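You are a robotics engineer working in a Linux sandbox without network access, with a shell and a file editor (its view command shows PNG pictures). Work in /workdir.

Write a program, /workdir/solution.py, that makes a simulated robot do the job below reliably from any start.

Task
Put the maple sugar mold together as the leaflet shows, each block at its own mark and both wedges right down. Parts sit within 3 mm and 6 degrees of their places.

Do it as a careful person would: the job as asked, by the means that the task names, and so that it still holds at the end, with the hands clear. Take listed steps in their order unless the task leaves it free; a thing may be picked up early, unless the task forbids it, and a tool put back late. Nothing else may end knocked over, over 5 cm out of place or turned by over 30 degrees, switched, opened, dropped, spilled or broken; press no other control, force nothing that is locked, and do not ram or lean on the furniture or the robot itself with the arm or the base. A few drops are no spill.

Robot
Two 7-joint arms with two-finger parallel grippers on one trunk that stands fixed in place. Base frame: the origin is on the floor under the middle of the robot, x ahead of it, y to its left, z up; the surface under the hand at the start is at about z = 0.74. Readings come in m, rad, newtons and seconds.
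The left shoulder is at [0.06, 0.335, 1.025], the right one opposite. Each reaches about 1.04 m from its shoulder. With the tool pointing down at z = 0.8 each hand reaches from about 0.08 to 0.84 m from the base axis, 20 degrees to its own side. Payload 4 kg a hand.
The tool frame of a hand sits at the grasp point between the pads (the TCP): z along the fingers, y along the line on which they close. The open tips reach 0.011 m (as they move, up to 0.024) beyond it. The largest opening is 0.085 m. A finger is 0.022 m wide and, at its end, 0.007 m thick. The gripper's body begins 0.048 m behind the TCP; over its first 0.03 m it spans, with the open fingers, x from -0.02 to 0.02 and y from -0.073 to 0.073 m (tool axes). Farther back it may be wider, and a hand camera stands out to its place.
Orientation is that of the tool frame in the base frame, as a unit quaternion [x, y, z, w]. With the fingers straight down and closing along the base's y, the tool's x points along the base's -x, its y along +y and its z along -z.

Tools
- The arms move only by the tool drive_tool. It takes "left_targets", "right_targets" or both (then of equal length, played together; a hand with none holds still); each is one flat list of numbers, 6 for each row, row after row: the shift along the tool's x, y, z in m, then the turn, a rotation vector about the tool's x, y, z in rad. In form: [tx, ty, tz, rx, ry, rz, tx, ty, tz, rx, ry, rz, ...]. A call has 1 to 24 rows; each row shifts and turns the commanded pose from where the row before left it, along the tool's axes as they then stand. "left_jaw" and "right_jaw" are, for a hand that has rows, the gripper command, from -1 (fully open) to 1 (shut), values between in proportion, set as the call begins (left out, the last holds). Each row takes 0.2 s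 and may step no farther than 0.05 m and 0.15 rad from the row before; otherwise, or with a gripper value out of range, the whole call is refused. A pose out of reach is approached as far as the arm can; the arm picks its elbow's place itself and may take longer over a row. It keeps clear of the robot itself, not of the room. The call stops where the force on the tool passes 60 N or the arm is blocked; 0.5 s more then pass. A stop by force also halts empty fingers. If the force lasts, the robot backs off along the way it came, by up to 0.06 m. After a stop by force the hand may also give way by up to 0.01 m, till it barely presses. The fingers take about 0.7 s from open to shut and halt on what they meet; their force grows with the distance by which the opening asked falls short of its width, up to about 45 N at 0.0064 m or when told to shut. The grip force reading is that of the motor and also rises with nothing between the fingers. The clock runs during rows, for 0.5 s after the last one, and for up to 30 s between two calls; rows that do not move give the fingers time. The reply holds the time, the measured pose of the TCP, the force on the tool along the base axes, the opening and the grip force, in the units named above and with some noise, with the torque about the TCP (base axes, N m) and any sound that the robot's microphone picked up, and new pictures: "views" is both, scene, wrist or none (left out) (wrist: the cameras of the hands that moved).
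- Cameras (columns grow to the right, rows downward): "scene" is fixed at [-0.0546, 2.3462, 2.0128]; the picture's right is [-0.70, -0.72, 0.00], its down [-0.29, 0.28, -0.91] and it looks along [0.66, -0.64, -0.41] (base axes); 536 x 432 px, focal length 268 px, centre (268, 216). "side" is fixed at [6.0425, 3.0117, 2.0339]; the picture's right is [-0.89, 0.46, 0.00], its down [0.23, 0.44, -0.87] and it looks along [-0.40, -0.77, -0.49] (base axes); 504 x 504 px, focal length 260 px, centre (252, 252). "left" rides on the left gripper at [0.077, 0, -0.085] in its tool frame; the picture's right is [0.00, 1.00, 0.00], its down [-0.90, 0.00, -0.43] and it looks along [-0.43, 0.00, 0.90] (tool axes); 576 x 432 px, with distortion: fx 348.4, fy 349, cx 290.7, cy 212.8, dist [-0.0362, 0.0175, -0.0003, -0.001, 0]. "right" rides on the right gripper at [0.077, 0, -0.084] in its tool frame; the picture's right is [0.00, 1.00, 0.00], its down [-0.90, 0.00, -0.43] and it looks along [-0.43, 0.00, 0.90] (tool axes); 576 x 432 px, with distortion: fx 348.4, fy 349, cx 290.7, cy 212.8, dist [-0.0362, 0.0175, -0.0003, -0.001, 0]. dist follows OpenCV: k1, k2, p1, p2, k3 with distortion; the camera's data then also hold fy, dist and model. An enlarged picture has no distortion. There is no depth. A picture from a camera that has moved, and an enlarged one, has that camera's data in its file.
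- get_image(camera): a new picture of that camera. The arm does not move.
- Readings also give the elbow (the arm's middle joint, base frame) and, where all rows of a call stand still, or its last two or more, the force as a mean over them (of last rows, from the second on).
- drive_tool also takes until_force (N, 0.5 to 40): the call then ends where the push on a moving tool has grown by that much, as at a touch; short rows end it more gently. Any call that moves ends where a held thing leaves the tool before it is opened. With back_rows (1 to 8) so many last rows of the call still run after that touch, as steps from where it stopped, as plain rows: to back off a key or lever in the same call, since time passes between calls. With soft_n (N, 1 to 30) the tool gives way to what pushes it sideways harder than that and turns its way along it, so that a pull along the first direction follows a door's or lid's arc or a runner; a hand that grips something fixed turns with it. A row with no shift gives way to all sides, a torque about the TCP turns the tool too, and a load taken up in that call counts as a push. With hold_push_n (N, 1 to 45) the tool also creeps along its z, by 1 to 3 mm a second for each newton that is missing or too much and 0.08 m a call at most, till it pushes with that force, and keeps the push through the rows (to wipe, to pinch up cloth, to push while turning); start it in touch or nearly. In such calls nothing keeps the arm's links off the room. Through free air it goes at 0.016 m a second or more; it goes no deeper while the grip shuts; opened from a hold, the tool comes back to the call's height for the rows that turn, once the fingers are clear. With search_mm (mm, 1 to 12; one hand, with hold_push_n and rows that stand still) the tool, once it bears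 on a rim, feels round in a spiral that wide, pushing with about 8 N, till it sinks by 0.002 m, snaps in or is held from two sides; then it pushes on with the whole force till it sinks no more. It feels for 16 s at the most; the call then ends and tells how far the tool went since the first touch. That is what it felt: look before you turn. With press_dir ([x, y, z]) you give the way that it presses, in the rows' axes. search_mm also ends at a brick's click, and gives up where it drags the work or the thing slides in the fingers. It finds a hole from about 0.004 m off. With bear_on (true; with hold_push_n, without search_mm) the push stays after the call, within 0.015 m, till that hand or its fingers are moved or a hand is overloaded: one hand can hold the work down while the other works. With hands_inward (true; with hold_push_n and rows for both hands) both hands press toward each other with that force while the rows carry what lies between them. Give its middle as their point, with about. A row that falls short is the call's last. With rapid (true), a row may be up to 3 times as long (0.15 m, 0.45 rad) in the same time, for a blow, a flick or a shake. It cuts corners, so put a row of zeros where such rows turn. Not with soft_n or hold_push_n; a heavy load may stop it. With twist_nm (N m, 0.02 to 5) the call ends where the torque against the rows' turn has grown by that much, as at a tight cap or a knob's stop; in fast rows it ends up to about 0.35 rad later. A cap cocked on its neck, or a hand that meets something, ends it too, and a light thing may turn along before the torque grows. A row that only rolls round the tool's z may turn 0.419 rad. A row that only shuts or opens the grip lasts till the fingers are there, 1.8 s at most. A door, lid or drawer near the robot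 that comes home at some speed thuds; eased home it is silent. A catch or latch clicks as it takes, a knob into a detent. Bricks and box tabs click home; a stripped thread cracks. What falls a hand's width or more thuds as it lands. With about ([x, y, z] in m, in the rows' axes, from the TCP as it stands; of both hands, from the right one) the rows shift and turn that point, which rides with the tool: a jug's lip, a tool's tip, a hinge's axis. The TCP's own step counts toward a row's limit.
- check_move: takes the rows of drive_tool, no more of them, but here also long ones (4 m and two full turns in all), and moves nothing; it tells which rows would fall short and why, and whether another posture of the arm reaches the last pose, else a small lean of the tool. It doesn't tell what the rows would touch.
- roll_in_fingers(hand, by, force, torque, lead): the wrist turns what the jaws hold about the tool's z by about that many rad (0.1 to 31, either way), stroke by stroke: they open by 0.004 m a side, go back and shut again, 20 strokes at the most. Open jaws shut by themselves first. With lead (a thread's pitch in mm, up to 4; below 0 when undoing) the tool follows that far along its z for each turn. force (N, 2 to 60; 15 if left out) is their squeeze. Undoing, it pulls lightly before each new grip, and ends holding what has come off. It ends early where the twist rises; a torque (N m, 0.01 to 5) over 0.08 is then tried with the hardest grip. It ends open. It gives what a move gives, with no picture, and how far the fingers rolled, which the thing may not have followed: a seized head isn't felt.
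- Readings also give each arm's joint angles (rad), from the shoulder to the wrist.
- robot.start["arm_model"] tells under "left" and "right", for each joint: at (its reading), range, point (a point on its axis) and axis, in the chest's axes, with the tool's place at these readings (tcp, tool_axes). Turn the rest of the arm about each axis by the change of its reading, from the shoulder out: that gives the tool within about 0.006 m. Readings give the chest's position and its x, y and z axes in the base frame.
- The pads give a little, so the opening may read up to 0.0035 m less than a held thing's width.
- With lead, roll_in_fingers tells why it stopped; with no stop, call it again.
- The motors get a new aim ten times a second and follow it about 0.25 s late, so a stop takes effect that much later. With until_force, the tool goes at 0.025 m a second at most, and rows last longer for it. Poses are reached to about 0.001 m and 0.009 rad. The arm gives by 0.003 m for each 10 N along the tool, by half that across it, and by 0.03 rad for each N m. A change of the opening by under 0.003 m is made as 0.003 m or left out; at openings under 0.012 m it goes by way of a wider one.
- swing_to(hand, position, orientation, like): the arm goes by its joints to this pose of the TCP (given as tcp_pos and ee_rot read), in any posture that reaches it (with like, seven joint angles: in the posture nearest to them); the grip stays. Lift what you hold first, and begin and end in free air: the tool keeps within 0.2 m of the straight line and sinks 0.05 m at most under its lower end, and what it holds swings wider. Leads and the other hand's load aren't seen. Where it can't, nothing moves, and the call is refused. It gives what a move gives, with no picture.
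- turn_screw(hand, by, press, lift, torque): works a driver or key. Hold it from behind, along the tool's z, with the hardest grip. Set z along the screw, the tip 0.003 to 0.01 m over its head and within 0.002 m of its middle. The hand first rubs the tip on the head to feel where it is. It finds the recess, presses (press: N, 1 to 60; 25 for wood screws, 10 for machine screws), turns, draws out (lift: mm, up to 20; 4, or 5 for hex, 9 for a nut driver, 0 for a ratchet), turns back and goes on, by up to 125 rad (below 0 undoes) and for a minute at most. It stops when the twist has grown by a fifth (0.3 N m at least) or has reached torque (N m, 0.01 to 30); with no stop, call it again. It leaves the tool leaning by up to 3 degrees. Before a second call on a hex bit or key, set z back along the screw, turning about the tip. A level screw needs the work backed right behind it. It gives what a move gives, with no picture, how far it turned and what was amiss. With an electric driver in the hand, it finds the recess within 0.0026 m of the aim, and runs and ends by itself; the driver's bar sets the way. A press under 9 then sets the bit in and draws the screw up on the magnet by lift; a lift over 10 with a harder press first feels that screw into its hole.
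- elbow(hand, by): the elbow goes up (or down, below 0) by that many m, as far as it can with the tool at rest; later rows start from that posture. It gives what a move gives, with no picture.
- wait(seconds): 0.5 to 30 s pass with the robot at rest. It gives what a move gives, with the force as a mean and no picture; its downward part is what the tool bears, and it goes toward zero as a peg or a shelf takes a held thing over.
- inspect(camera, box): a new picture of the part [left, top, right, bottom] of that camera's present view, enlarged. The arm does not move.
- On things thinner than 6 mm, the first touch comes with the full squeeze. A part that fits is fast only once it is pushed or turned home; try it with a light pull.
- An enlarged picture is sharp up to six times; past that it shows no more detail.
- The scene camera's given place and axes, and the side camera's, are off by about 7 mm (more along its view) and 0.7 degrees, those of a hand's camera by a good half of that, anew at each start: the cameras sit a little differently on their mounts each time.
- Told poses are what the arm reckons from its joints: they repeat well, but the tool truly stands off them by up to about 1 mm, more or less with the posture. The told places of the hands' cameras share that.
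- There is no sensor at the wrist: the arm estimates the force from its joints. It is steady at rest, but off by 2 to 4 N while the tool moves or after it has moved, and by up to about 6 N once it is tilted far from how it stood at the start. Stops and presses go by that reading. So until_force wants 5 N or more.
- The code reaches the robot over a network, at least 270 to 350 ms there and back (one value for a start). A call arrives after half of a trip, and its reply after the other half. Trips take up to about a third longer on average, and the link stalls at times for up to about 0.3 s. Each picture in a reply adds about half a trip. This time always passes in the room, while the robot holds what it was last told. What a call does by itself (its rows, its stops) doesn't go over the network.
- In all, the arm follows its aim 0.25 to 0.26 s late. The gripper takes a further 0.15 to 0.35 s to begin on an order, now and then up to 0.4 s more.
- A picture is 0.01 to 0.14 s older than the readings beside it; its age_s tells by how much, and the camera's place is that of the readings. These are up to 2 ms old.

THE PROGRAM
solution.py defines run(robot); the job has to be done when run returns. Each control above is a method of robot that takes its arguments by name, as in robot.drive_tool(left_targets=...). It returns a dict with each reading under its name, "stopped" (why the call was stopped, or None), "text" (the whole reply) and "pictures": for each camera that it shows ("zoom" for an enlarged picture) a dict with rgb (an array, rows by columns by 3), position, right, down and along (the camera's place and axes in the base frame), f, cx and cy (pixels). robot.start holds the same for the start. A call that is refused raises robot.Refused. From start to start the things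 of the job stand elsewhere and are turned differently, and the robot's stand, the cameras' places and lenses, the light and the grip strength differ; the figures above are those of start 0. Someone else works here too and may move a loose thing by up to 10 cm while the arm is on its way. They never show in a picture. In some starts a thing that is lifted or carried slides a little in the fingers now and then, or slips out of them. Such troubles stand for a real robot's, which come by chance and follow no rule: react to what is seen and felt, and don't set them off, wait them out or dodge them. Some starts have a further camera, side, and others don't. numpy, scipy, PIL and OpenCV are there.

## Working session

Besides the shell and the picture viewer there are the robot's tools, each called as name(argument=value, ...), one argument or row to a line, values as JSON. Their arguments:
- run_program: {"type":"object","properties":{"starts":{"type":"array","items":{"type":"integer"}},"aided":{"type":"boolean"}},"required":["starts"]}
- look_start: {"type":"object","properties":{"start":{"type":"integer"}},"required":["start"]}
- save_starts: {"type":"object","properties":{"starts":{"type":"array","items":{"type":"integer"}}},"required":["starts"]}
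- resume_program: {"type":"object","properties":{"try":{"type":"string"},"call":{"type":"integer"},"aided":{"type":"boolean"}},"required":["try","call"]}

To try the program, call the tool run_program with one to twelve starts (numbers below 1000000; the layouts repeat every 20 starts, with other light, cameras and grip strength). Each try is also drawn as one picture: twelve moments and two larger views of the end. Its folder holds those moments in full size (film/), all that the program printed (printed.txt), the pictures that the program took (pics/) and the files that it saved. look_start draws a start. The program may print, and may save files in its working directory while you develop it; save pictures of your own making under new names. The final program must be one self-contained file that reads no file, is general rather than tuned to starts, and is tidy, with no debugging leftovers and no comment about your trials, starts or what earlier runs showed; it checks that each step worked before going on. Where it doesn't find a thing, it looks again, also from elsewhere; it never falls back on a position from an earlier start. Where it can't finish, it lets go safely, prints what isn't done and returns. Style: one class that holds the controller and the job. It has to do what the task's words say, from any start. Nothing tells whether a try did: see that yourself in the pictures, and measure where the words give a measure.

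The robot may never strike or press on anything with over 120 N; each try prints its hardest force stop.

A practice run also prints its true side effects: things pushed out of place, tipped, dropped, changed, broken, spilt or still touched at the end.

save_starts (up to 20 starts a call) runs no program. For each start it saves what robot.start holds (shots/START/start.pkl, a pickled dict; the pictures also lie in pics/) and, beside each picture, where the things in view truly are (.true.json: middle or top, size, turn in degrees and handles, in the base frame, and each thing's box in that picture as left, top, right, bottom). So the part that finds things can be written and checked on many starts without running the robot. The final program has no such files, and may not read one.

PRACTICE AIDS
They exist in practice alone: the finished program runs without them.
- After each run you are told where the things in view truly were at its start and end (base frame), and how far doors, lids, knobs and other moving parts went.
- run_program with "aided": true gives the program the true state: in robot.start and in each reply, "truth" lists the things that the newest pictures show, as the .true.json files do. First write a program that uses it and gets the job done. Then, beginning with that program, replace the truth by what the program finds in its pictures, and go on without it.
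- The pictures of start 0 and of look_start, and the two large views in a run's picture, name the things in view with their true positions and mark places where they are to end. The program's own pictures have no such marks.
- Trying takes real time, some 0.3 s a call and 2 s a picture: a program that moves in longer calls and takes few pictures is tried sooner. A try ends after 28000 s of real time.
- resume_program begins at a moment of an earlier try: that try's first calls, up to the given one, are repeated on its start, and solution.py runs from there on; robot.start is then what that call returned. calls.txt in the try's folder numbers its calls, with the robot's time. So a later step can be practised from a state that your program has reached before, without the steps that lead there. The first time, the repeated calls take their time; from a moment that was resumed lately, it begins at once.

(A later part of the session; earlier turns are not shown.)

```bash
cd /workdir && cat src/e_job.py
```

```text
# ---------------------------------------------------------------- the job

TABLE = 0.74                    # about the table's height; it is measured at the base
HOVER = 0.07                    # from this far behind a grasp the hand looks at the part
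PARKED = {hand: shift(0.38, 0.42 * way, 1.02) @ turn('z', 1.2 * way) @ DOWN for hand, way in HANDS.items()}
OTHER = {'left': 'right', 'right': 'left'}

# Survey views for the left hand, mirrored for the right: aim x and y, distance, and heading and lean in degrees.
TOURS = [
    [(0.60, 0.34, 0.43, 12, 22), (0.60, 0.0, 0.40, -12, 34), (0.59, 0.0, 0.38, 35, 12), (0.58, 0.0, 0.36, 85, 25),
     (0.60, 0.33, 0.42, 70, 30)],
    [(0.44, 0.32, 0.40, 20, 5), (0.72, 0.46, 0.36, 15, 25), (0.70, 0.06, 0.36, -20, 28), (0.44, 0.0, 0.36, -50, 25),
     (0.42, 0.0, 0.34, 120, 12), (0.52, 0.44, 0.40, 110, 20)],
]


class MoldBuilder:
    """Finds the parts with the hand cameras and sets them into the mold, one by one, looking at every step.

    A step that goes wrong raises RuntimeError; the job then backs off, looks round and takes it up again.
    """

    def __init__(self, robot):
        self.robot, self.tool = robot, {}
        self.note(robot.start)
        pictures = robot.start['pictures']
        self.told_mount = {hand: inverse(self.tool[hand]) @ self.camera_pose(pictures[hand]) for hand in HANDS}
        self.mount, self.picture_size = dict(self.told_mount), pictures['left']['rgb'].shape[:2]
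        self.aim, self.held, self.active = dict(self.tool), dict.fromkeys(HANDS), 'right'
        self.things, self.steps = [], leaflet_steps()
        self.table, self.outline = TABLE, None
        self.mold_lost, self.base_moves, self.trouble_spot, self.setbacks = True, 0, None, 0
        self.rng = np.random.default_rng(0)

    # ------------------------------------------------------------ what is known

    @property
    def base(self):
        return next((thing for thing in self.things if thing.kind == 'base'), None)

    def add(self, kind, pose):
        self.things.append(Record(kind=kind, shape=SHAPES[kind], pose=pose, seat=None))

    def forget(self, thing):
        self.things = [other for other in self.things if other is not thing]

    def at_seat(self, name):
        return next((thing for thing in self.things if thing.seat and thing.seat.name == name), None)

    def open_seats(self):
        """The empty seats of the first step that is not finished."""
        empty = ([seat for seat in step if not self.at_seat(seat.name)] for step in self.steps)
        return next(filter(None, empty), [])

    def mold(self):
        return [thing for thing in self.things if thing.seat or thing.kind == 'base']

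    def mold_shape(self):
        into = inverse(self.base.pose)
        return joined('mold', [(thing.shape, into @ thing.pose) for thing in self.mold()])

    def loose(self):
        """The things that are neither part of the mold nor in a hand."""
        taken = (*self.mold(), *self.held.values())
        return [thing for thing in self.things if not any(thing is other for other in taken)]

    def bodies(self, *left_out):
        """Everything that stands on the table, as pairs of shape and pose."""
        return [(thing.shape, thing.pose) for thing in self.mold() + self.loose()
                if not any(thing is other for other in left_out)]

    def carried(self, hand):
        thing = self.held[hand]
        return [(thing.shape, thing.pose)] if thing else []

    def hand_body(self, hand):
        return [(hand_at(self.gap(hand)).whole, self.tool[hand])]

    def missing(self):
        counts = {kind: count - sum(thing.kind == kind for thing in self.things) for kind, count in STOCK.items()}
        return {kind: count for kind, count in counts.items() if count}

    def move_mold(self, pose):
        """Notes a new pose of the base, and so of all that sits on it."""
        change = pose @ inverse(self.base.pose)
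        for thing in self.mold():
            thing.pose = change @ thing.pose

    def seat_pose(self, seat):
        """Where the seat is now, going by the parts that it fits into."""
        pose = self.base.pose @ seat.pose
        mates = filter(None, map(self.at_seat, seat.mates))
        twists = [twist_between(pose, mate.pose @ inverse(mate.seat.pose) @ seat.pose) for mate in mates]
        return nudged(pose, np.mean(twists, 0)) if twists else pose

    def offset_from(self, seat, thing):
        """How far the thing's corners stand off the seat, along the base's axes, in the nearest of its like poses."""
        places = apply(self.seat_pose(seat), thing.shape.corners)
        offsets = [(apply(thing.pose @ same, thing.shape.corners) - places) @ self.base.pose[:3, :3]
                   for same in SYMMETRIES[thing.kind]]
        return min(offsets, key=lambda offset: np.abs(offset).sum())

    def sits_in(self, seat, thing):
        offset = self.offset_from(seat, thing)
        proud = FITS[seat.kind][1]
        return offset[:, 2].mean() < proud + 0.0005 and np.abs(offset).max() < proud + 0.003

    def room_for_hand(self, pose, gap, others):
        hand = hand_at(gap).whole
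        return min(room_around(hand, pose, others), apply(pose, hand.corners)[:, 2].min() - self.table)

    def room_to_edge(self, shape, pose):
        """How far the shape keeps from the table's edge."""
        return -(apply(pose, shape.corners)[:, :2] @ self.outline[:, :2].T + self.outline[:, 2]).max()

    # ------------------------------------------------------------ moving

    def note(self, reply):
        self.readings = reply
        for hand in HANDS:
            rotation = Rotation.from_quat(reply[f'{hand}_ee_rot']).as_matrix()
            self.tool[hand] = pose_of(reply[f'{hand}_tcp_pos'], rotation)

    def gap(self, hand):
        return self.readings[f'{hand}_finger_gap']

    def check_holds(self):
        """Moves the held things along with the hands, and makes sure that they are still there."""
        for hand, thing in self.held.items():
            if thing:
                thing.pose = self.tool[hand] @ thing.grip
                if self.gap(hand) < thing.width - 0.0045:
                    self.held[hand], self.active = None, hand
                    self.forget(thing)
                    raise RuntimeError(f'the {thing.kind} slipped out of the {hand} hand')

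    def drive(self, hand, poses, gap=None, **options):
        """Drives through the poses until something stops it."""
        self.active, rows = hand, rows_through([self.aim[hand], *poses])
        if gap is not None:
            options[f'{hand}_jaw'] = float(np.clip(1 - 2 * gap / WIDEST, -1, 1))
        for first in range(0, len(rows), 24):
            options[f'{hand}_targets'] = np.ravel(rows[first:first + 24]).tolist()
            self.note(self.robot.drive_tool(**options))
            self.follow_aim(hand, poses[:first + 24][-1])
            self.check_holds()
            if self.readings['stopped']:
                return

    def follow_aim(self, hand, asked):
        """Keeps track of the commanded pose, from which rows count; the tool itself scatters round it."""
        error = twist_between(asked, self.tool[hand])
        lost = self.readings['stopped'] or np.linalg.norm(error[:3]) > 0.004
        self.aim[hand] = nudged(asked, error * (1 if lost else 0.2))

    def set_gap(self, hand, gap):
        self.drive(hand, [self.aim[hand]], gap)

    def settle(self, hand, target):
        """Goes gently to a nearby pose."""
        for _ in range(2):
            self.drive(hand, glide(self.aim[hand], target, step=0.012, swivel=0.05))
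            if apart(self.tool[hand], target)[0] < 0.0015:
                return

    def feel_toward(self, hand, target, force, step=0.002):
        """Moves straight toward the target until something pushes back, and tells how far it still is."""
        self.drive(hand, glide(self.aim[hand], target, step=step), until_force=force)
        return apart(self.tool[hand], target)[0]

    def feel_round(self, hand):
        """Feels round for the opening on whose rim the held part stands, and pushes it in."""
        down = -self.tool[hand][2, :3]
        self.drive(hand, [self.aim[hand]], hold_push_n=10, search_mm=2.5, press_dir=down.tolist())
        self.aim[hand] = self.tool[hand]

    def wound(self, hand, corners, step=0.04, swivel=0.14):
        """Poses through the corners, each stretch turning the way round that keeps the last joint in its range."""
        roll, start, poses = self.readings[f'{hand}_joint angles'][6], self.tool[hand], []
        for end in corners:
            swing = wrapped(bearing(hand, end) - bearing(hand, start))
            spins = wrapped(heading(end) - heading(start)) + 2 * np.pi * np.array([0, -1, 1])
            rolls = roll - HANDS[hand] * (spins - swing)
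            best = np.argmin(0.15 * np.abs(spins) + 3 * np.maximum(np.abs(rolls) - 2.9, 0))
            poses += glide(start, end, spins[best], step, swivel)
            roll, start = rolls[best], end
        return poses

    def in_reach(self, hand, corners):
        rows = rows_through([self.aim[hand], *self.wound(hand, corners, 0.3, 1.0)])
        try:
            reply = self.robot.check_move(**{f'{hand}_targets': np.ravel(rows[:24]).tolist()})
        except self.robot.Refused:
            return True
        return 'fall short' not in reply['text']

    def travel(self, hand, target, gap=None):
        """Goes to the target by the lowest way on which the hand and what it holds keep clear of everything."""
        start, thing = self.tool[hand], self.held[hand]
        others = self.bodies() + self.hand_body(OTHER[hand]) + self.carried(OTHER[hand])
        opening = max(self.gap(hand), gap or 0)

        def room(pose):
            least = self.room_for_hand(pose, opening, others)
            if thing:
                lowest = apply(pose @ thing.grip, thing.shape.corners)[:, 2].min() - self.table
                least = min(least, lowest, room_around(thing.shape, pose @ thing.grip, others))
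            return least

        def aloft(pose, height, inward):
            pose = raised(pose, max(height - pose[2, 3], 0))
            wrist = wrist_from(hand, pose)
            spare = np.hypot(*wrist[:2]) - np.sqrt(max((ARM_LENGTH - 0.008) ** 2 - wrist[2] ** 2, 0.1))
            return raised(pose, -max(spare, inward), unit(wrist * [1, 1, 0])) if height > 0 else pose

        needed, best = min(0.015, 0.9 * room(start), 0.9 * room(target)), (-np.inf, None)
        for inward, height in itertools.product((0, 0.06, 0.15), (0, *(self.table + np.arange(0.07, 0.32, 0.02)))):
            poses = self.wound(hand, [aloft(start, height, inward), aloft(target, height, inward), target])
            least = min(map(room, poses))
            if least > best[0]:
                best = least, poses
            if least >= needed:
                break
        if best[0] < min(needed, 0.002) - 0.002:
            raise RuntimeError(f'there is no clear way for the {hand} hand')
        self.drive(hand, best[1], gap)
        distance, angle = apart(self.tool[hand], target)
        if distance > 0.02 or angle > 0.15:
            raise RuntimeError(f'the {hand} hand did not get where it should: {self.readings["stopped"]}')

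    def back_off(self, hand, distance):
        """Draws an empty hand back along its fingers, and lifts a full one straight up."""
        tool = self.tool[hand]
        target = raised(tool, distance) if self.held[hand] else tool @ shift(z=-distance)
        self.drive(hand, glide(self.aim[hand], target, step=0.012))

    def park(self, hand):
        if apart(self.tool[hand], PARKED[hand])[0] > 0.03:
            self.travel(hand, PARKED[hand])

    # ------------------------------------------------------------ looking over the table

    @staticmethod
    def camera_pose(picture):
        axes = np.array([picture['right'], picture['down'], picture['along']]).T
        return pose_of(picture['position'], Rotation.from_matrix(axes).as_matrix())

    def picture(self, hand):
        """A picture from the hand at rest. The camera's told axes give the tool's turn more finely than the readings."""
        self.note(self.robot.wait(seconds=0.5))
        picture = self.robot.inspect(camera=hand, box=[0, 0, *self.picture_size[::-1]])['pictures']['zoom']
        tool = self.tool[hand]
        tool[:3, :3] = self.camera_pose(picture)[:3, :3] @ self.told_mount[hand][:3, :3].T
        self.check_holds()
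        return Record(image=cv2.GaussianBlur(picture['rgb'].astype(np.float32), (0, 0), 0.7), shares=None,
                      hand=hand, tool=tool, hand_bodies=[(hand_at(self.gap(hand)).jaws, tool)],
                      camera=tool @ self.mount[hand], focal=picture['f'],
                      centre=np.array([picture['cx'], picture['cy']]) - 0.5)

    def viewpoint(self, hand, point, distance, yaw, lean):
        """The tool pose from which the hand's camera looks at the point."""
        camera = shift(*point) @ turn('z', yaw) @ turn('y', -lean) @ DOWN @ turn('z', np.pi / 2) @ shift(z=-distance)
        return camera @ inverse(self.mount[hand])

    def look_from(self, hand, pose):
        self.park(OTHER[hand])
        self.travel(hand, pose, None if self.held[hand] else WIDEST)
        view = self.picture(hand)
        view.hand_bodies += self.carried(hand)
        return view

    def survey(self, views=()):
        """Looks over the table, from further places if need be, until every part is accounted for."""
        views = list(views)
        for stations in TOURS:
            for (hand, way), (x, y, distance, yaw, lean) in itertools.product(reversed(HANDS.items()), stations):
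                aim = np.array([x, y * way, self.table]) + self.rng.normal(size=3) * (0.015, 0.015, 0) * bool(self.setbacks)
                views.append(self.look_from(hand, self.viewpoint(hand, aim, distance, yaw * way * DEG, lean * DEG)))
            self.take_stock(views, (0.2, -0.72), (1.05, 0.72), 0.02 + 0.04 * bool(self.setbacks))
            if not self.mold_lost and not set(self.missing()) - set(FITTINGS):
                return

    def look_round(self, spot):
        """Looks closely at a spot on the table from several sides, and takes stock there."""
        point = np.array([*spot[:2], self.table + 0.02])
        hand = min(HANDS, key=lambda hand: np.linalg.norm(point - SHOULDER[hand]) + 0.25 * bool(self.held[hand]))
        ahead, others, views = np.arctan2(*(point - SHOULDER[hand])[1::-1]), self.bodies(), []
        for swing in np.array([-55, 0, 55]) * DEG * HANDS[hand]:
            poses = [self.viewpoint(hand, point, distance, ahead + share * swing, lean * DEG)
                     for share in (1, 0.6, 0.3) for lean in ((28, 38) if swing else (8, 18, 28, 40))
                     for distance in (0.32, 0.27)]
            for pose in poses:
                if np.isfinite(strain(hand, pose)) and self.room_for_hand(pose, WIDEST, others) > 0.025:
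                    views.append(self.look_from(hand, pose))
< truncated lines 297-494 >
...lan for station in self.seat_stations(thing)
                  for plan in self.plans_with(thing, grasps_for(thing.kind), HANDS, [station])]
        if not givers or not takers:
            return None
        pairs = self.rng.integers((len(givers), len(takers)), size=(20000, 2))
        pairs = [(givers[one], takers[other]) for one, other in np.unique(pairs, axis=0)]
        pairs = [(giver, taker) for giver, taker in pairs if giver.hand != taker.hand]
        pairs.sort(key=lambda pair: pair[0].cost + pair[1].cost + 2 * self.rng.random())
        for giver, taker in pairs[:4000]:
            if not np.isfinite(giver.cost + taker.cost):
                continue
            giving, taking = (hand_at(plan.width + 0.014).whole for plan in (giver, taker))
            if room_around(giving, giver.grasp, [(taking, taker.grasp)], 0.011) < 0.01:
                continue
            for plan in (giver, taker):
                if plan.openings is None:
                    self.make_room(plan)
            meeting = self.meeting_pose(giver, taker) if np.isfinite(giver.cost + taker.cost) else None
            if meeting is not None:
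                return giver, taker, meeting
        return None

    def meeting_pose(self, giver, taker):
        """A pose in the air, low over free table, at which both hands hold the thing at ease."""
        shape, count, others = giver.thing.shape, 8000, self.bodies(giver.thing)
        poses = np.tile(np.eye(4), (count, 1, 1))
        poses[:, :3, :3] = Rotation.from_quat(self.rng.normal(size=(count, 4))).as_matrix()
        middles = self.rng.uniform((0.4, -0.25, self.table + 0.07), (0.66, 0.25, self.table + 0.2), (count, 3))
        poses[:, :3, 3] = middles - poses[:, :3, :3] @ shape.middle
        cost = 8 * middles[:, 2] + (np.abs(apply(inverse(self.base.pose), middles)[:, :2]) < (0.17, 0.1)).all(1)
        for plan in (giver, taker):
            tools = poses @ plan.grasp
            own_side = HANDS[plan.hand] * (wrist_from(plan.hand, tools) + SHOULDER[plan.hand] - middles)[:, 1]
            cost = cost + (strain(plan.hand, tools) + strain(plan.hand, tools @ shift(z=-HOVER))) / 2
            cost = cost + 30 * np.maximum(0.14 - own_side, 0)
        for pose in poses[np.argsort(cost)[:min(40, np.isfinite(cost).sum())]]:
            rooms = [self.room_for_hand(pose @ plan.grasp @ shift(z=-back), plan.width + 0.014, others)
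                     for plan in (giver, taker) for back in (0, HOVER)]
            if min(*rooms, room_around(shape, pose, others), apply(pose, shape.corners)[:, 2].min() - self.table) > 0.02:
                return pose
        return None

    # ------------------------------------------------------------ picking and placing

    def hover_over(self, plan, opening, others):
        """Goes to where the hand sees the thing between its open jaws, and tells the turn by which it was mistaken."""
        poses = [plan.thing.pose @ plan.grasp @ shift(z=-share * HOVER) for share in (1, 0.8, 0.6)]
        self.travel(plan.hand, next((pose for pose in poses if np.isfinite(strain(plan.hand, pose))), poses[-1]), opening)
        return self.see_thing(self.picture(plan.hand), plan.thing, 0.006, others)

    def close_on(self, plan, others):
        """Lines the jaws up by sight, feels forward and shuts them on the thing."""
        hand, thing, opening = plan.hand, plan.thing, self.gap(plan.hand)
        self.settle(hand, thing.pose @ plan.grasp @ shift(z=-0.03))
        self.see_thing(self.picture(hand), thing, 0.002, others)
        target = thing.pose @ plan.grasp
        self.settle(hand, target @ shift(z=-0.03))
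        if self.feel_toward(hand, target, 9, 0.004) > 0.003:
            raise RuntimeError(f'the fingers met something on the way to the {thing.kind}')
        self.set_gap(hand, 0)
        if abs(self.gap(hand) - plan.width + 0.001) > 0.003:
            self.set_gap(hand, opening)
            raise RuntimeError(f'the jaws did not close on the {thing.kind} as they should')
        thing.grip = inverse(self.tool[hand]) @ target @ inverse(plan.grasp)
        thing.grip[1, 3] = inverse(plan.grasp)[1, 3]
        thing.width, thing.troubles, self.held[hand] = plan.width, 0, thing

    def grasp(self, plan):
        """Grips a thing that lies on the table. Tells False if a close look shows that the plan no longer suits it."""
        others, expected = self.bodies(plan.thing), plan.thing.pose
        self.hover_over(plan, plan.openings[0], others)
        distance, angle = apart(expected, plan.thing.pose)
        if distance > 0.005 or angle > 0.12:
            return False
        self.close_on(plan, others)
        return True

    def lift(self, hand):
        """Lifts the held thing till it is free, and looks how it lies in the fingers."""
        thing, height = self.held[hand], 0.012
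        while height < 0.1 and room_around(thing.shape, raised(thing.pose, height), self.bodies()) < 0.006:
            height += 0.006
        self.drive(hand, glide(self.aim[hand], raised(self.aim[hand], height), step=0.008))
        self.see_held(self.picture(hand), thing)

    def let_go(self, hand, gap):
        self.held[hand] = None
        self.set_gap(hand, gap)
        self.back_off(hand, 0.06)

    def fetch(self):
        """Picks up a part for an open seat: in a hold that suits the seat if there is one, else in any hold."""
        wanted = [thing for thing in self.loose() if self.seat_stations(thing)]
        if not wanted:
            raise RuntimeError(f'no part for the {self.open_seats()[0].name} is to be seen')
        mold = [(self.mold_shape(), self.base.pose)]
        wanted = [thing for thing in wanted if room_around(thing.shape, thing.pose, mold) < 0.004] or wanted
        plan = self.choose([plan for thing in wanted for station in self.seat_stations(thing)
                            for plan in self.options(thing, self.pick_station(thing), station)])
        for thing in wanted if not plan else ():
            picks = self.options(thing, self.pick_station(thing))
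            passing = self.plan_pass(thing, picks)
            plan = passing and self.choose([passing[0]]) or self.choose([pick for pick in picks if pick.cost < np.inf])
            if plan:
                break
        if not plan:
            raise RuntimeError(f'the {wanted[0].kind} cannot be gripped where it lies')
        if self.grasp(plan):
            self.lift(plan.hand)

    def deliver(self, hand):
        """Sets the held part into a seat. If the hold suits none, the other hand takes it, or it is put down."""
        thing = self.held[hand]
        if thing.troubles < 2:
            plan = self.choose([plan for station in self.seat_stations(thing) for plan in self.options(thing, station)])
            if plan:
                return self.set_in(plan)
            passing = self.plan_pass(thing, self.options(thing))
            if passing:
                return self.hand_over(*passing)
        self.put_down(hand)

    def hand_over(self, giver, taker, meeting):
        thing = giver.thing
        self.park(taker.hand)
        self.travel(giver.hand, meeting @ giver.grasp)
        self.see_held(self.picture(giver.hand), thing)
        others = self.bodies() + self.hand_body(giver.hand)
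        mistake = self.hover_over(taker, taker.width + 0.016, others)
        taker.grasp, thing.grip = inverse(mistake) @ taker.grasp, inverse(self.tool[giver.hand]) @ thing.pose
        self.close_on(taker, others)
        self.let_go(giver.hand, giver.width + 0.012)
        self.park(giver.hand)
        self.see_held(self.picture(taker.hand), thing)

    def put_down(self, hand):
        """Sets the held thing on a free part of the table."""
        thing = self.held[hand]
        plan = self.choose([plan for station in self.table_stations(thing) for plan in self.options(thing, station)])
        if not plan:
            raise RuntimeError(f'there is no place to put the {thing.kind} down')
        target = plan.stations[0].pose @ plan.grasp
        self.travel(hand, raised(target, 0.03))
        self.feel_toward(hand, raised(target, -0.006), 7, 0.004)
        self.let_go(hand, plan.openings[0])
        self.trouble_spot = thing.pose[:3, 3]

    def sight(self, hand, seat):
        view = self.picture(hand)
        self.see_held(view, self.held[hand])
        self.see_mold(view, seat)

    def insert(self, hand, seat):
        """Lowers the held part through the seat's gates, lining it up by sight at each and feeling its way down."""
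        thing, (push, proud) = self.held[hand], FITS[seat.kind]

        def tool_for(height, x=0, y=0):
            return shift(*self.base.pose[:3, :3] @ (x, y, height)) @ self.seat_pose(seat) @ inverse(thing.grip)

        def reached(floor):
            self.sight(hand, seat)
            return self.offset_from(seat, thing)[:, 2].mean() < max(floor, 0) + proud

        self.travel(hand, tool_for(seat.gates[0, 0] + 0.018, *seat.gates[0, 1:]))
        self.sight(hand, seat)
        for (height, *aside), floor in zip(seat.gates, [*(seat.gates[1:, 0] + 0.004), -0.002 - push / 4000]):
            for number in range(3):
                if number or height == seat.gates[0, 0]:
                    self.settle(hand, tool_for(height + 0.005, *aside))
                    self.sight(hand, seat)
                self.settle(hand, tool_for(height + 0.004, *aside))
                self.feel_toward(hand, tool_for(floor, *aside), push)
                if reached(floor):
                    break
                self.feel_round(hand)
                if reached(floor):
                    break
            else:
                raise RuntimeError(f'the {seat.name} does not go in')

    def set_in(self, plan):
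        """Sets the held part into the plan's seat, lets go and checks that it sits there."""
        hand, thing, (station,) = plan.hand, plan.thing, plan.stations
        thing.grip, thing.pose = thing.grip @ station.same, thing.pose @ station.same
        self.insert(hand, station.seat)
        self.let_go(hand, plan.openings[0])
        view = self.picture(hand)
        self.see_mold(view, station.seat)
        fit = fit_pose([view], thing.shape, thing.pose, [0.0015] * 3 + [0.015] * 3, self.bodies(thing))
        thing.pose = fit.pose
        if fit.support < 0.5 or not self.sits_in(station.seat, thing):
            raise RuntimeError(f'the {station.seat.name} does not sit right')
        self.mark_seated(thing, station.seat)
        self.setbacks = 0

    # ------------------------------------------------------------ the base

    def base_strain(self, pose):
        """How far the seats would lie beyond easy reach of the hands on their parts' sides, with the base so."""
        worst = 0.0
        for seat in itertools.chain(*self.steps):
            side = np.mean([thing.pose[1, 3] for thing in self.things if thing.kind == seat.kind] or [0])
            offset = (pose @ seat.pose)[:2, 3] - SHOULDER['left' if side > 0 else 'right'][:2]
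            worst = max(worst, np.linalg.norm(offset) - 0.67)
        return worst

    def draw_base_near(self):
        """Slides the base by its end wall to where all its seats are within easy reach."""
        base, start, others = self.base, self.base.pose, self.bodies(*self.mold())
        needed = min(0.012, room_around(base.shape, start, others) - 0.001)
        self.base_moves += 1

        def clear(one, other):
            return all(room_around(base.shape, pose, others) > needed for pose in glide(one, other, None, 0.02, 0.1))

        def somewhere(middle, spread):
            x, y, yaw = self.rng.normal(middle, spread)
            return nudged(start, [x - start[0, 3], y - start[1, 3], 0, 0, 0, yaw])

        ends = [somewhere((0.48, 0.0, 0), (0.06, 0.05, 0.4)) for _ in range(800)]
        ends = [end for end in ends if self.base_strain(end) <= 0 and self.room_to_edge(base.shape, end) > 0.025]
        ends.sort(key=lambda end: np.dot(apart(start, end), (1, 0.1)))
        ends = [end for end in ends if room_around(base.shape, end, others) > 0.02][:25]
        stops = [start] + [somewhere((start[0, 3] - 0.05, start[1, 3], 0), (0.05, 0.015, 0.25)) for _ in range(60)]
        ways = ((stop, end) for stop in stops if clear(start, stop) for end in ends if clear(stop, end))
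        for stop, end in itertools.islice(ways, 6):
            goal = Record(pose=end, lift=0.04, plays=(0.005, 0.003), margin=None, cost=0)
            plan = self.choose(self.options(base, self.pick_station(base), goal))
            if plan:
                if self.grasp(plan):
                    self.slide_base(plan, [stop, end])
                return

    def slide_base(self, plan, corners):
        hand, base = plan.hand, self.base
        tools = [self.aim[hand], *(corner @ inverse(base.pose) @ self.aim[hand] for corner in corners)]
        try:
            self.held[hand] = None
            self.drive(hand, [pose for ends in zip(tools, tools[1:]) for pose in glide(*ends, None, 0.01, 0.04)])
        finally:
            self.move_mold(self.tool[hand] @ base.grip)
            self.let_go(hand, plan.openings[1])
        self.see_mold(self.picture(hand))

    # ------------------------------------------------------------ the whole job

    def recover(self):
        """Backs off from where something went wrong, and looks until everything is accounted for again."""
        spot, self.trouble_spot = self.trouble_spot, None
        for hand in (self.active, OTHER[self.active]):
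            if self.tool[hand][2, 3] < self.table + 0.13:
                self.back_off(hand, 0.06)
        views = self.look_round(spot) if self.base else []
        if self.mold_lost or set(self.missing()) - set(FITTINGS):
            self.survey(views)

    def advance(self):
        """Does what the state of things calls for next."""
        holders = [hand for hand in HANDS if self.held[hand]]
        if self.trouble_spot is not None:
            self.recover()
        elif self.mold_lost:
            self.survey()
            if self.mold_lost:
                raise RuntimeError('the base is not to be seen')
        elif holders:
            self.deliver(holders[0])
        elif len(self.mold()) == 1 and self.base_moves < 3 and self.base_strain(self.base.pose) > 0.015:
            self.draw_base_near()
        else:
            self.fetch()

    def build(self):
        for _ in range(120):
            if not self.open_seats() or self.setbacks > 6:
                break
            try:
                self.advance()
            except (RuntimeError, self.robot.Refused) as trouble:
                print(f'Setback: {trouble}.')
                self.setbacks += 1
                self.trouble_spot = (self.tool[self.active] @ shift(z=0.03))[:3, 3]
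                for thing in filter(None, self.held.values()):
                    thing.troubles += 1
        for hand in HANDS:
            self.park(hand)


def run(robot):
    MoldBuilder(robot).build()
```

```bash
cd /workdir && sed -n 295,496p src/e_job.py
```

```text
                if np.isfinite(strain(hand, pose)) and self.room_for_hand(pose, WIDEST, others) > 0.025:
                    views.append(self.look_from(hand, pose))
                    break
        if views:
            self.take_stock(views, point[:2] - 0.22, point[:2] + 0.22, 0.07)
        return views

    def take_stock(self, views, low, high, headroom):
        """Checks the known things against the views, and searches them for the rest between two corners."""
        def search_space():
            return colour_space(views, (*low, self.table + 0.002), (*high, self.table + 0.07 + headroom), headroom)

        def in_view(shape, pose):
            return sum(share_in_view(view, shape, pose) for view in views) > 1.5

        space = search_space()
        if not self.base:
            for pose in find(views, space, SHAPES['base'], 1, []):
                self.set_up(views, pose)
                space = search_space()
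        elif self.mold_lost or in_view(self.base.shape, self.base.pose):
            self.find_mold(views, space)
        if self.mold_lost:
            return
        for thing in self.loose():
            if in_view(thing.shape, thing.pose):
                fit = best_fit(views, thing.shape, thing.pose, self.bodies(thing))
                if fit.merit > 0.6:
                    thing.pose = fit.pose
                elif thing.kind not in FITTINGS:
                    self.forget(thing)
        for kind, count in self.missing().items():
            for pose in find(views, space, SHAPES[kind], count, self.bodies()):
                self.add(kind, pose)
        for thing in self.loose():
            for seat in self.open_seats():
                if seat.kind == thing.kind and self.sits_in(seat, thing):
                    self.mark_seated(thing, seat)

    def set_up(self, views, base):
        """Learns the cameras' true mounts from the views of the base, and the table's height and outline."""
        twists, base = calibrate(views, base, TABLE)
        self.mount = {hand: nudged(self.mount[hand], twists[hand]) for hand in HANDS}
        for view in views:
            view.camera = view.tool @ self.mount[view.hand]
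        self.add('base', base)
        self.table, self.outline, self.mold_lost = base[2, 3], table_outline(views, base[2, 3]), False

    def find_mold(self, views, space):
        shape, others = self.mold_shape(), self.bodies(*self.mold())
        fit = best_fit(views, shape, levelled(self.base.pose), others)
        poses = [fit.pose] if fit.merit > 0.5 else find(views, space, shape, 1, others)
        self.mold_lost = not poses
        for pose in poses:
            self.move_mold(pose)

    def mark_seated(self, thing, seat):
        goal = self.seat_pose(seat)
        thing.pose = min((thing.pose @ same for same in SYMMETRIES[thing.kind]), key=lambda pose: apart(pose, goal)[1])
        thing.seat = seat

    # ------------------------------------------------------------ close looks

    def see_thing(self, view, thing, slack, others):
        """Finds a thing again near where it was, and tells the turn by which it had been mistaken."""
        shape, depth = thing.shape, slack / 2 + 0.0005
        fits = [fit_pose([view], shape, thing.pose, [wide, wide, depth, 5 * depth, 5 * depth, 12 * wide], others)
                for wide in sorted({0.002, slack})]
        best, mistake = max(fits, key=lambda fit: fit.support), np.eye(4)
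        for twin in look_alikes(shape, thing.pose) if slack > 0.003 else ():
            fit = fit_pose([view], shape, best.pose @ inverse(mistake) @ twin, [0.002] * 3 + [0.02] * 3, others)
            if fit.support > best.support + 0.03 and fit.count > 0.7 * best.count:
                best, mistake = fit, twin
        if best.support < 0.5:
            raise RuntimeError(f'the {thing.kind} is not where it was')
        thing.pose = best.pose
        return mistake

    def see_held(self, view, thing):
        """Measures how the thing lies in the fingers, searching ever farther if it has slid."""
        others, pads = self.bodies(), shift(z=tip_depth(thing.width) - 0.007)
        best = kept = fit_pose([view], thing.shape, view.tool @ thing.grip, [0.0015] * 3 + [0.02] * 3, others)
        for good, slides in ((0.8, itertools.product((0,), (0, 0.005), (0, -7, 7, -15, 15))),
                             (0.6, itertools.product((0, -0.008, 0.008), (0, 0.007, 0.014), range(-45, 46, 10)))):
            if best.support < good:
                guesses = (view.tool @ shift(x, 0, z) @ pads @ turn('y', angle * DEG) @ inverse(pads) @ thing.grip
                           for x, z, angle in slides)
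                fits = [fit_pose([view], thing.shape, guess, [0.003] * 3 + [0.04] * 3, others) for guess in guesses]
                fits = [fit for fit in fits if fit.count > 0.5 * kept.count]
                best = max([best, *fits], key=lambda fit: fit.support + 0.04 * (fit is best))
        if best.support < 0.4:
            raise RuntimeError(f'the {thing.kind} cannot be made out in the hand')
        thing.pose, thing.grip = best.pose, inverse(view.tool) @ best.pose

    def see_mold(self, view, seat=None):
        """Finds the mold as a whole, and then the parts that the seat fits into."""
        mold, whole, guess = self.mold(), self.mold_shape(), levelled(self.base.pose)
        others = self.bodies(*mold) + self.carried(view.hand)
        fit = fit_pose([view], whole, guess, [0.002] * 3 + [0.003, 0.003, 0.012], others)
        if fit.support < 0.7:
            wider = fit_pose([view], whole, guess, [0.006, 0.006, 0.002, 0.003, 0.003, 0.04], others)
            fit = max(fit, wider, key=lambda each: each.support)
        if fit.support < 0.45:
            raise RuntimeError('the mold is not where it was')
        self.move_mold(fit.pose)
        for mate in filter(None, map(self.at_seat, seat.mates if seat else ())):
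            rest = self.bodies(mate) + self.carried(view.hand)
            spread = [0.0006, 0.0006, 0.0002, 0.002, 0.002, 0.003]
            mate.pose = fit_pose([view], mate.shape, mate.pose, spread, rest, search=False).pose

    # ------------------------------------------------------------ planning
    # A station is a pose of a part at which a hand takes it or leaves it. A plan is a grasp that suits some stations.

    def pick_station(self, thing):
        return Record(pose=thing.pose, lift=0.6 * HOVER, plays=(0.011, 0.007, 0.004), margin=None, cost=0)

    def seat_stations(self, thing):
        return [Record(pose=self.seat_pose(seat) @ same, lift=seat.gates[0, 0] + 0.02, plays=(0.005, 0.003),
                       margin=None, cost=0, seat=seat, same=same)
                for seat in self.open_seats() if seat.kind == thing.kind for same in SYMMETRIES[thing.kind]]

    def table_stations(self, thing):
        """Random places on the table, the nearer and the more upright the better."""
        stations = []
        for resting, _ in itertools.product(RESTINGS, range(250)):
            x, y, yaw = self.rng.uniform((0.32, -0.5, -np.pi), (0.72, 0.5, np.pi))
            corners = apply(resting, thing.shape.corners)
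            pose = shift(x, y, self.table - corners[:, 2].min()) @ turn('z', yaw) @ resting
            cost = 3 * apart(pose, thing.pose)[0] + 2 * (1 - resting[2, 2]) + 20 * np.ptp(corners[:, 2])
            if self.room_to_edge(thing.shape, pose) > 0.05:
                stations.append(Record(pose=pose, lift=0.03, plays=(0.006, 0.003), margin=0.02, cost=cost))
        return stations

    def options(self, thing, *stations):
        """Plans for the thing that are within the arms' range at these stations. A held thing keeps its grasp."""
        hands = [hand for hand in HANDS if self.held[hand] is thing]
        if hands:
            grasps = Record(poses=inverse(thing.grip)[None], widths=[thing.width], costs=np.zeros(1))
            return self.plans_with(thing, grasps, hands, stations)
        return self.plans_with(thing, grasps_for(thing.kind), HANDS, stations)

    def plans_with(self, thing, grasps, hands, stations):
        plans = []
        for hand in hands:
            cost = grasps.costs + self.rng.random(len(grasps.costs)) * min(self.setbacks, 3) * 0.4
            for station in stations:
                tools = station.pose @ grasps.poses
                effort = (strain(hand, tools) + strain(hand, raised(tools, station.lift))) / 2 + station.cost
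                cost = cost + np.where((tools[:, 2, 2] < -0.55) & (np.abs(tools[:, 2, 1]) < 0.55), effort, np.inf)
            plans += [Record(cost=cost[index], hand=hand, thing=thing, stations=stations, openings=None,
                             grasp=grasps.poses[index], width=grasps.widths[index])
                      for index in np.argsort(cost)[:400] if np.isfinite(cost[index])]
        return plans

    def make_room(self, plan):
        """Chooses how far to open at each station. Tight room adds to the plan's cost, and none makes it infinite."""
        thing, others, plan.openings = plan.thing, self.bodies(plan.thing), []
        least = -0.001 if thing is self.held[plan.hand] else 0.001
        if room_around(hand_at(plan.width).unpadded, plan.grasp, [(thing.shape, np.eye(4))]) < 0.002 + least:
            plan.cost = np.inf
        for station in plan.stations:
            tool = station.pose @ plan.grasp
            if station.margin and room_around(thing.shape, station.pose, others) < station.margin:
                plan.cost = np.inf
            shut = self.room_for_hand(tool, plan.width, others) if np.isfinite(plan.cost) else -1
            if shut < least:
                plan.cost = np.inf
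                return
            rooms = {play: min(shut, *(self.room_for_hand(tool @ shift(z=-back), plan.width + 2 * play, others)
                                       for back in (0, 0.02)))
                     for play in station.plays if plan.width + 2 * play < WIDEST}
            play = max(rooms, key=lambda play: min(rooms[play], 0.004) + 0.3 * play)
            tight = 400 * max(0.0045 - rooms[play], 0) + 30 * (station.plays[0] - play)
            plan.cost += tight if rooms[play] >= least else np.inf
            plan.openings.append(plan.width + 2 * play)

    def choose(self, plans):
        """The cheapest plan that has room for the hand and that the arm can follow."""
        queue = [(plan.cost, index) for index, plan in enumerate(plans)]
        heapq.heapify(queue)
        asked = 0
        while queue and asked < 12:
            index = heapq.heappop(queue)[1]
            plan = plans[index]
            if plan.openings is None:
                self.make_room(plan)
                if np.isfinite(plan.cost):
                    heapq.heappush(queue, (plan.cost, index))
                continue
            self.park(OTHER[plan.hand])
            asked += 1
            corners = [raised(station.pose @ plan.grasp, height)
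                       for station in plan.stations for height in (station.lift, 0, station.lift)]
            if self.in_reach(plan.hand, corners[:-1]):
                return plan
        return None

    def plan_pass(self, thing, givers):
        """One of the givers' plans, a plan of the other hand that suits a seat, and the thing's pose as they meet."""
        takers = [plan for station in self.seat_stations(thing)
                  for plan in self.plans_with(thing, grasps_for(thing.kind), HANDS, [station])]
        if not givers or not takers:
```

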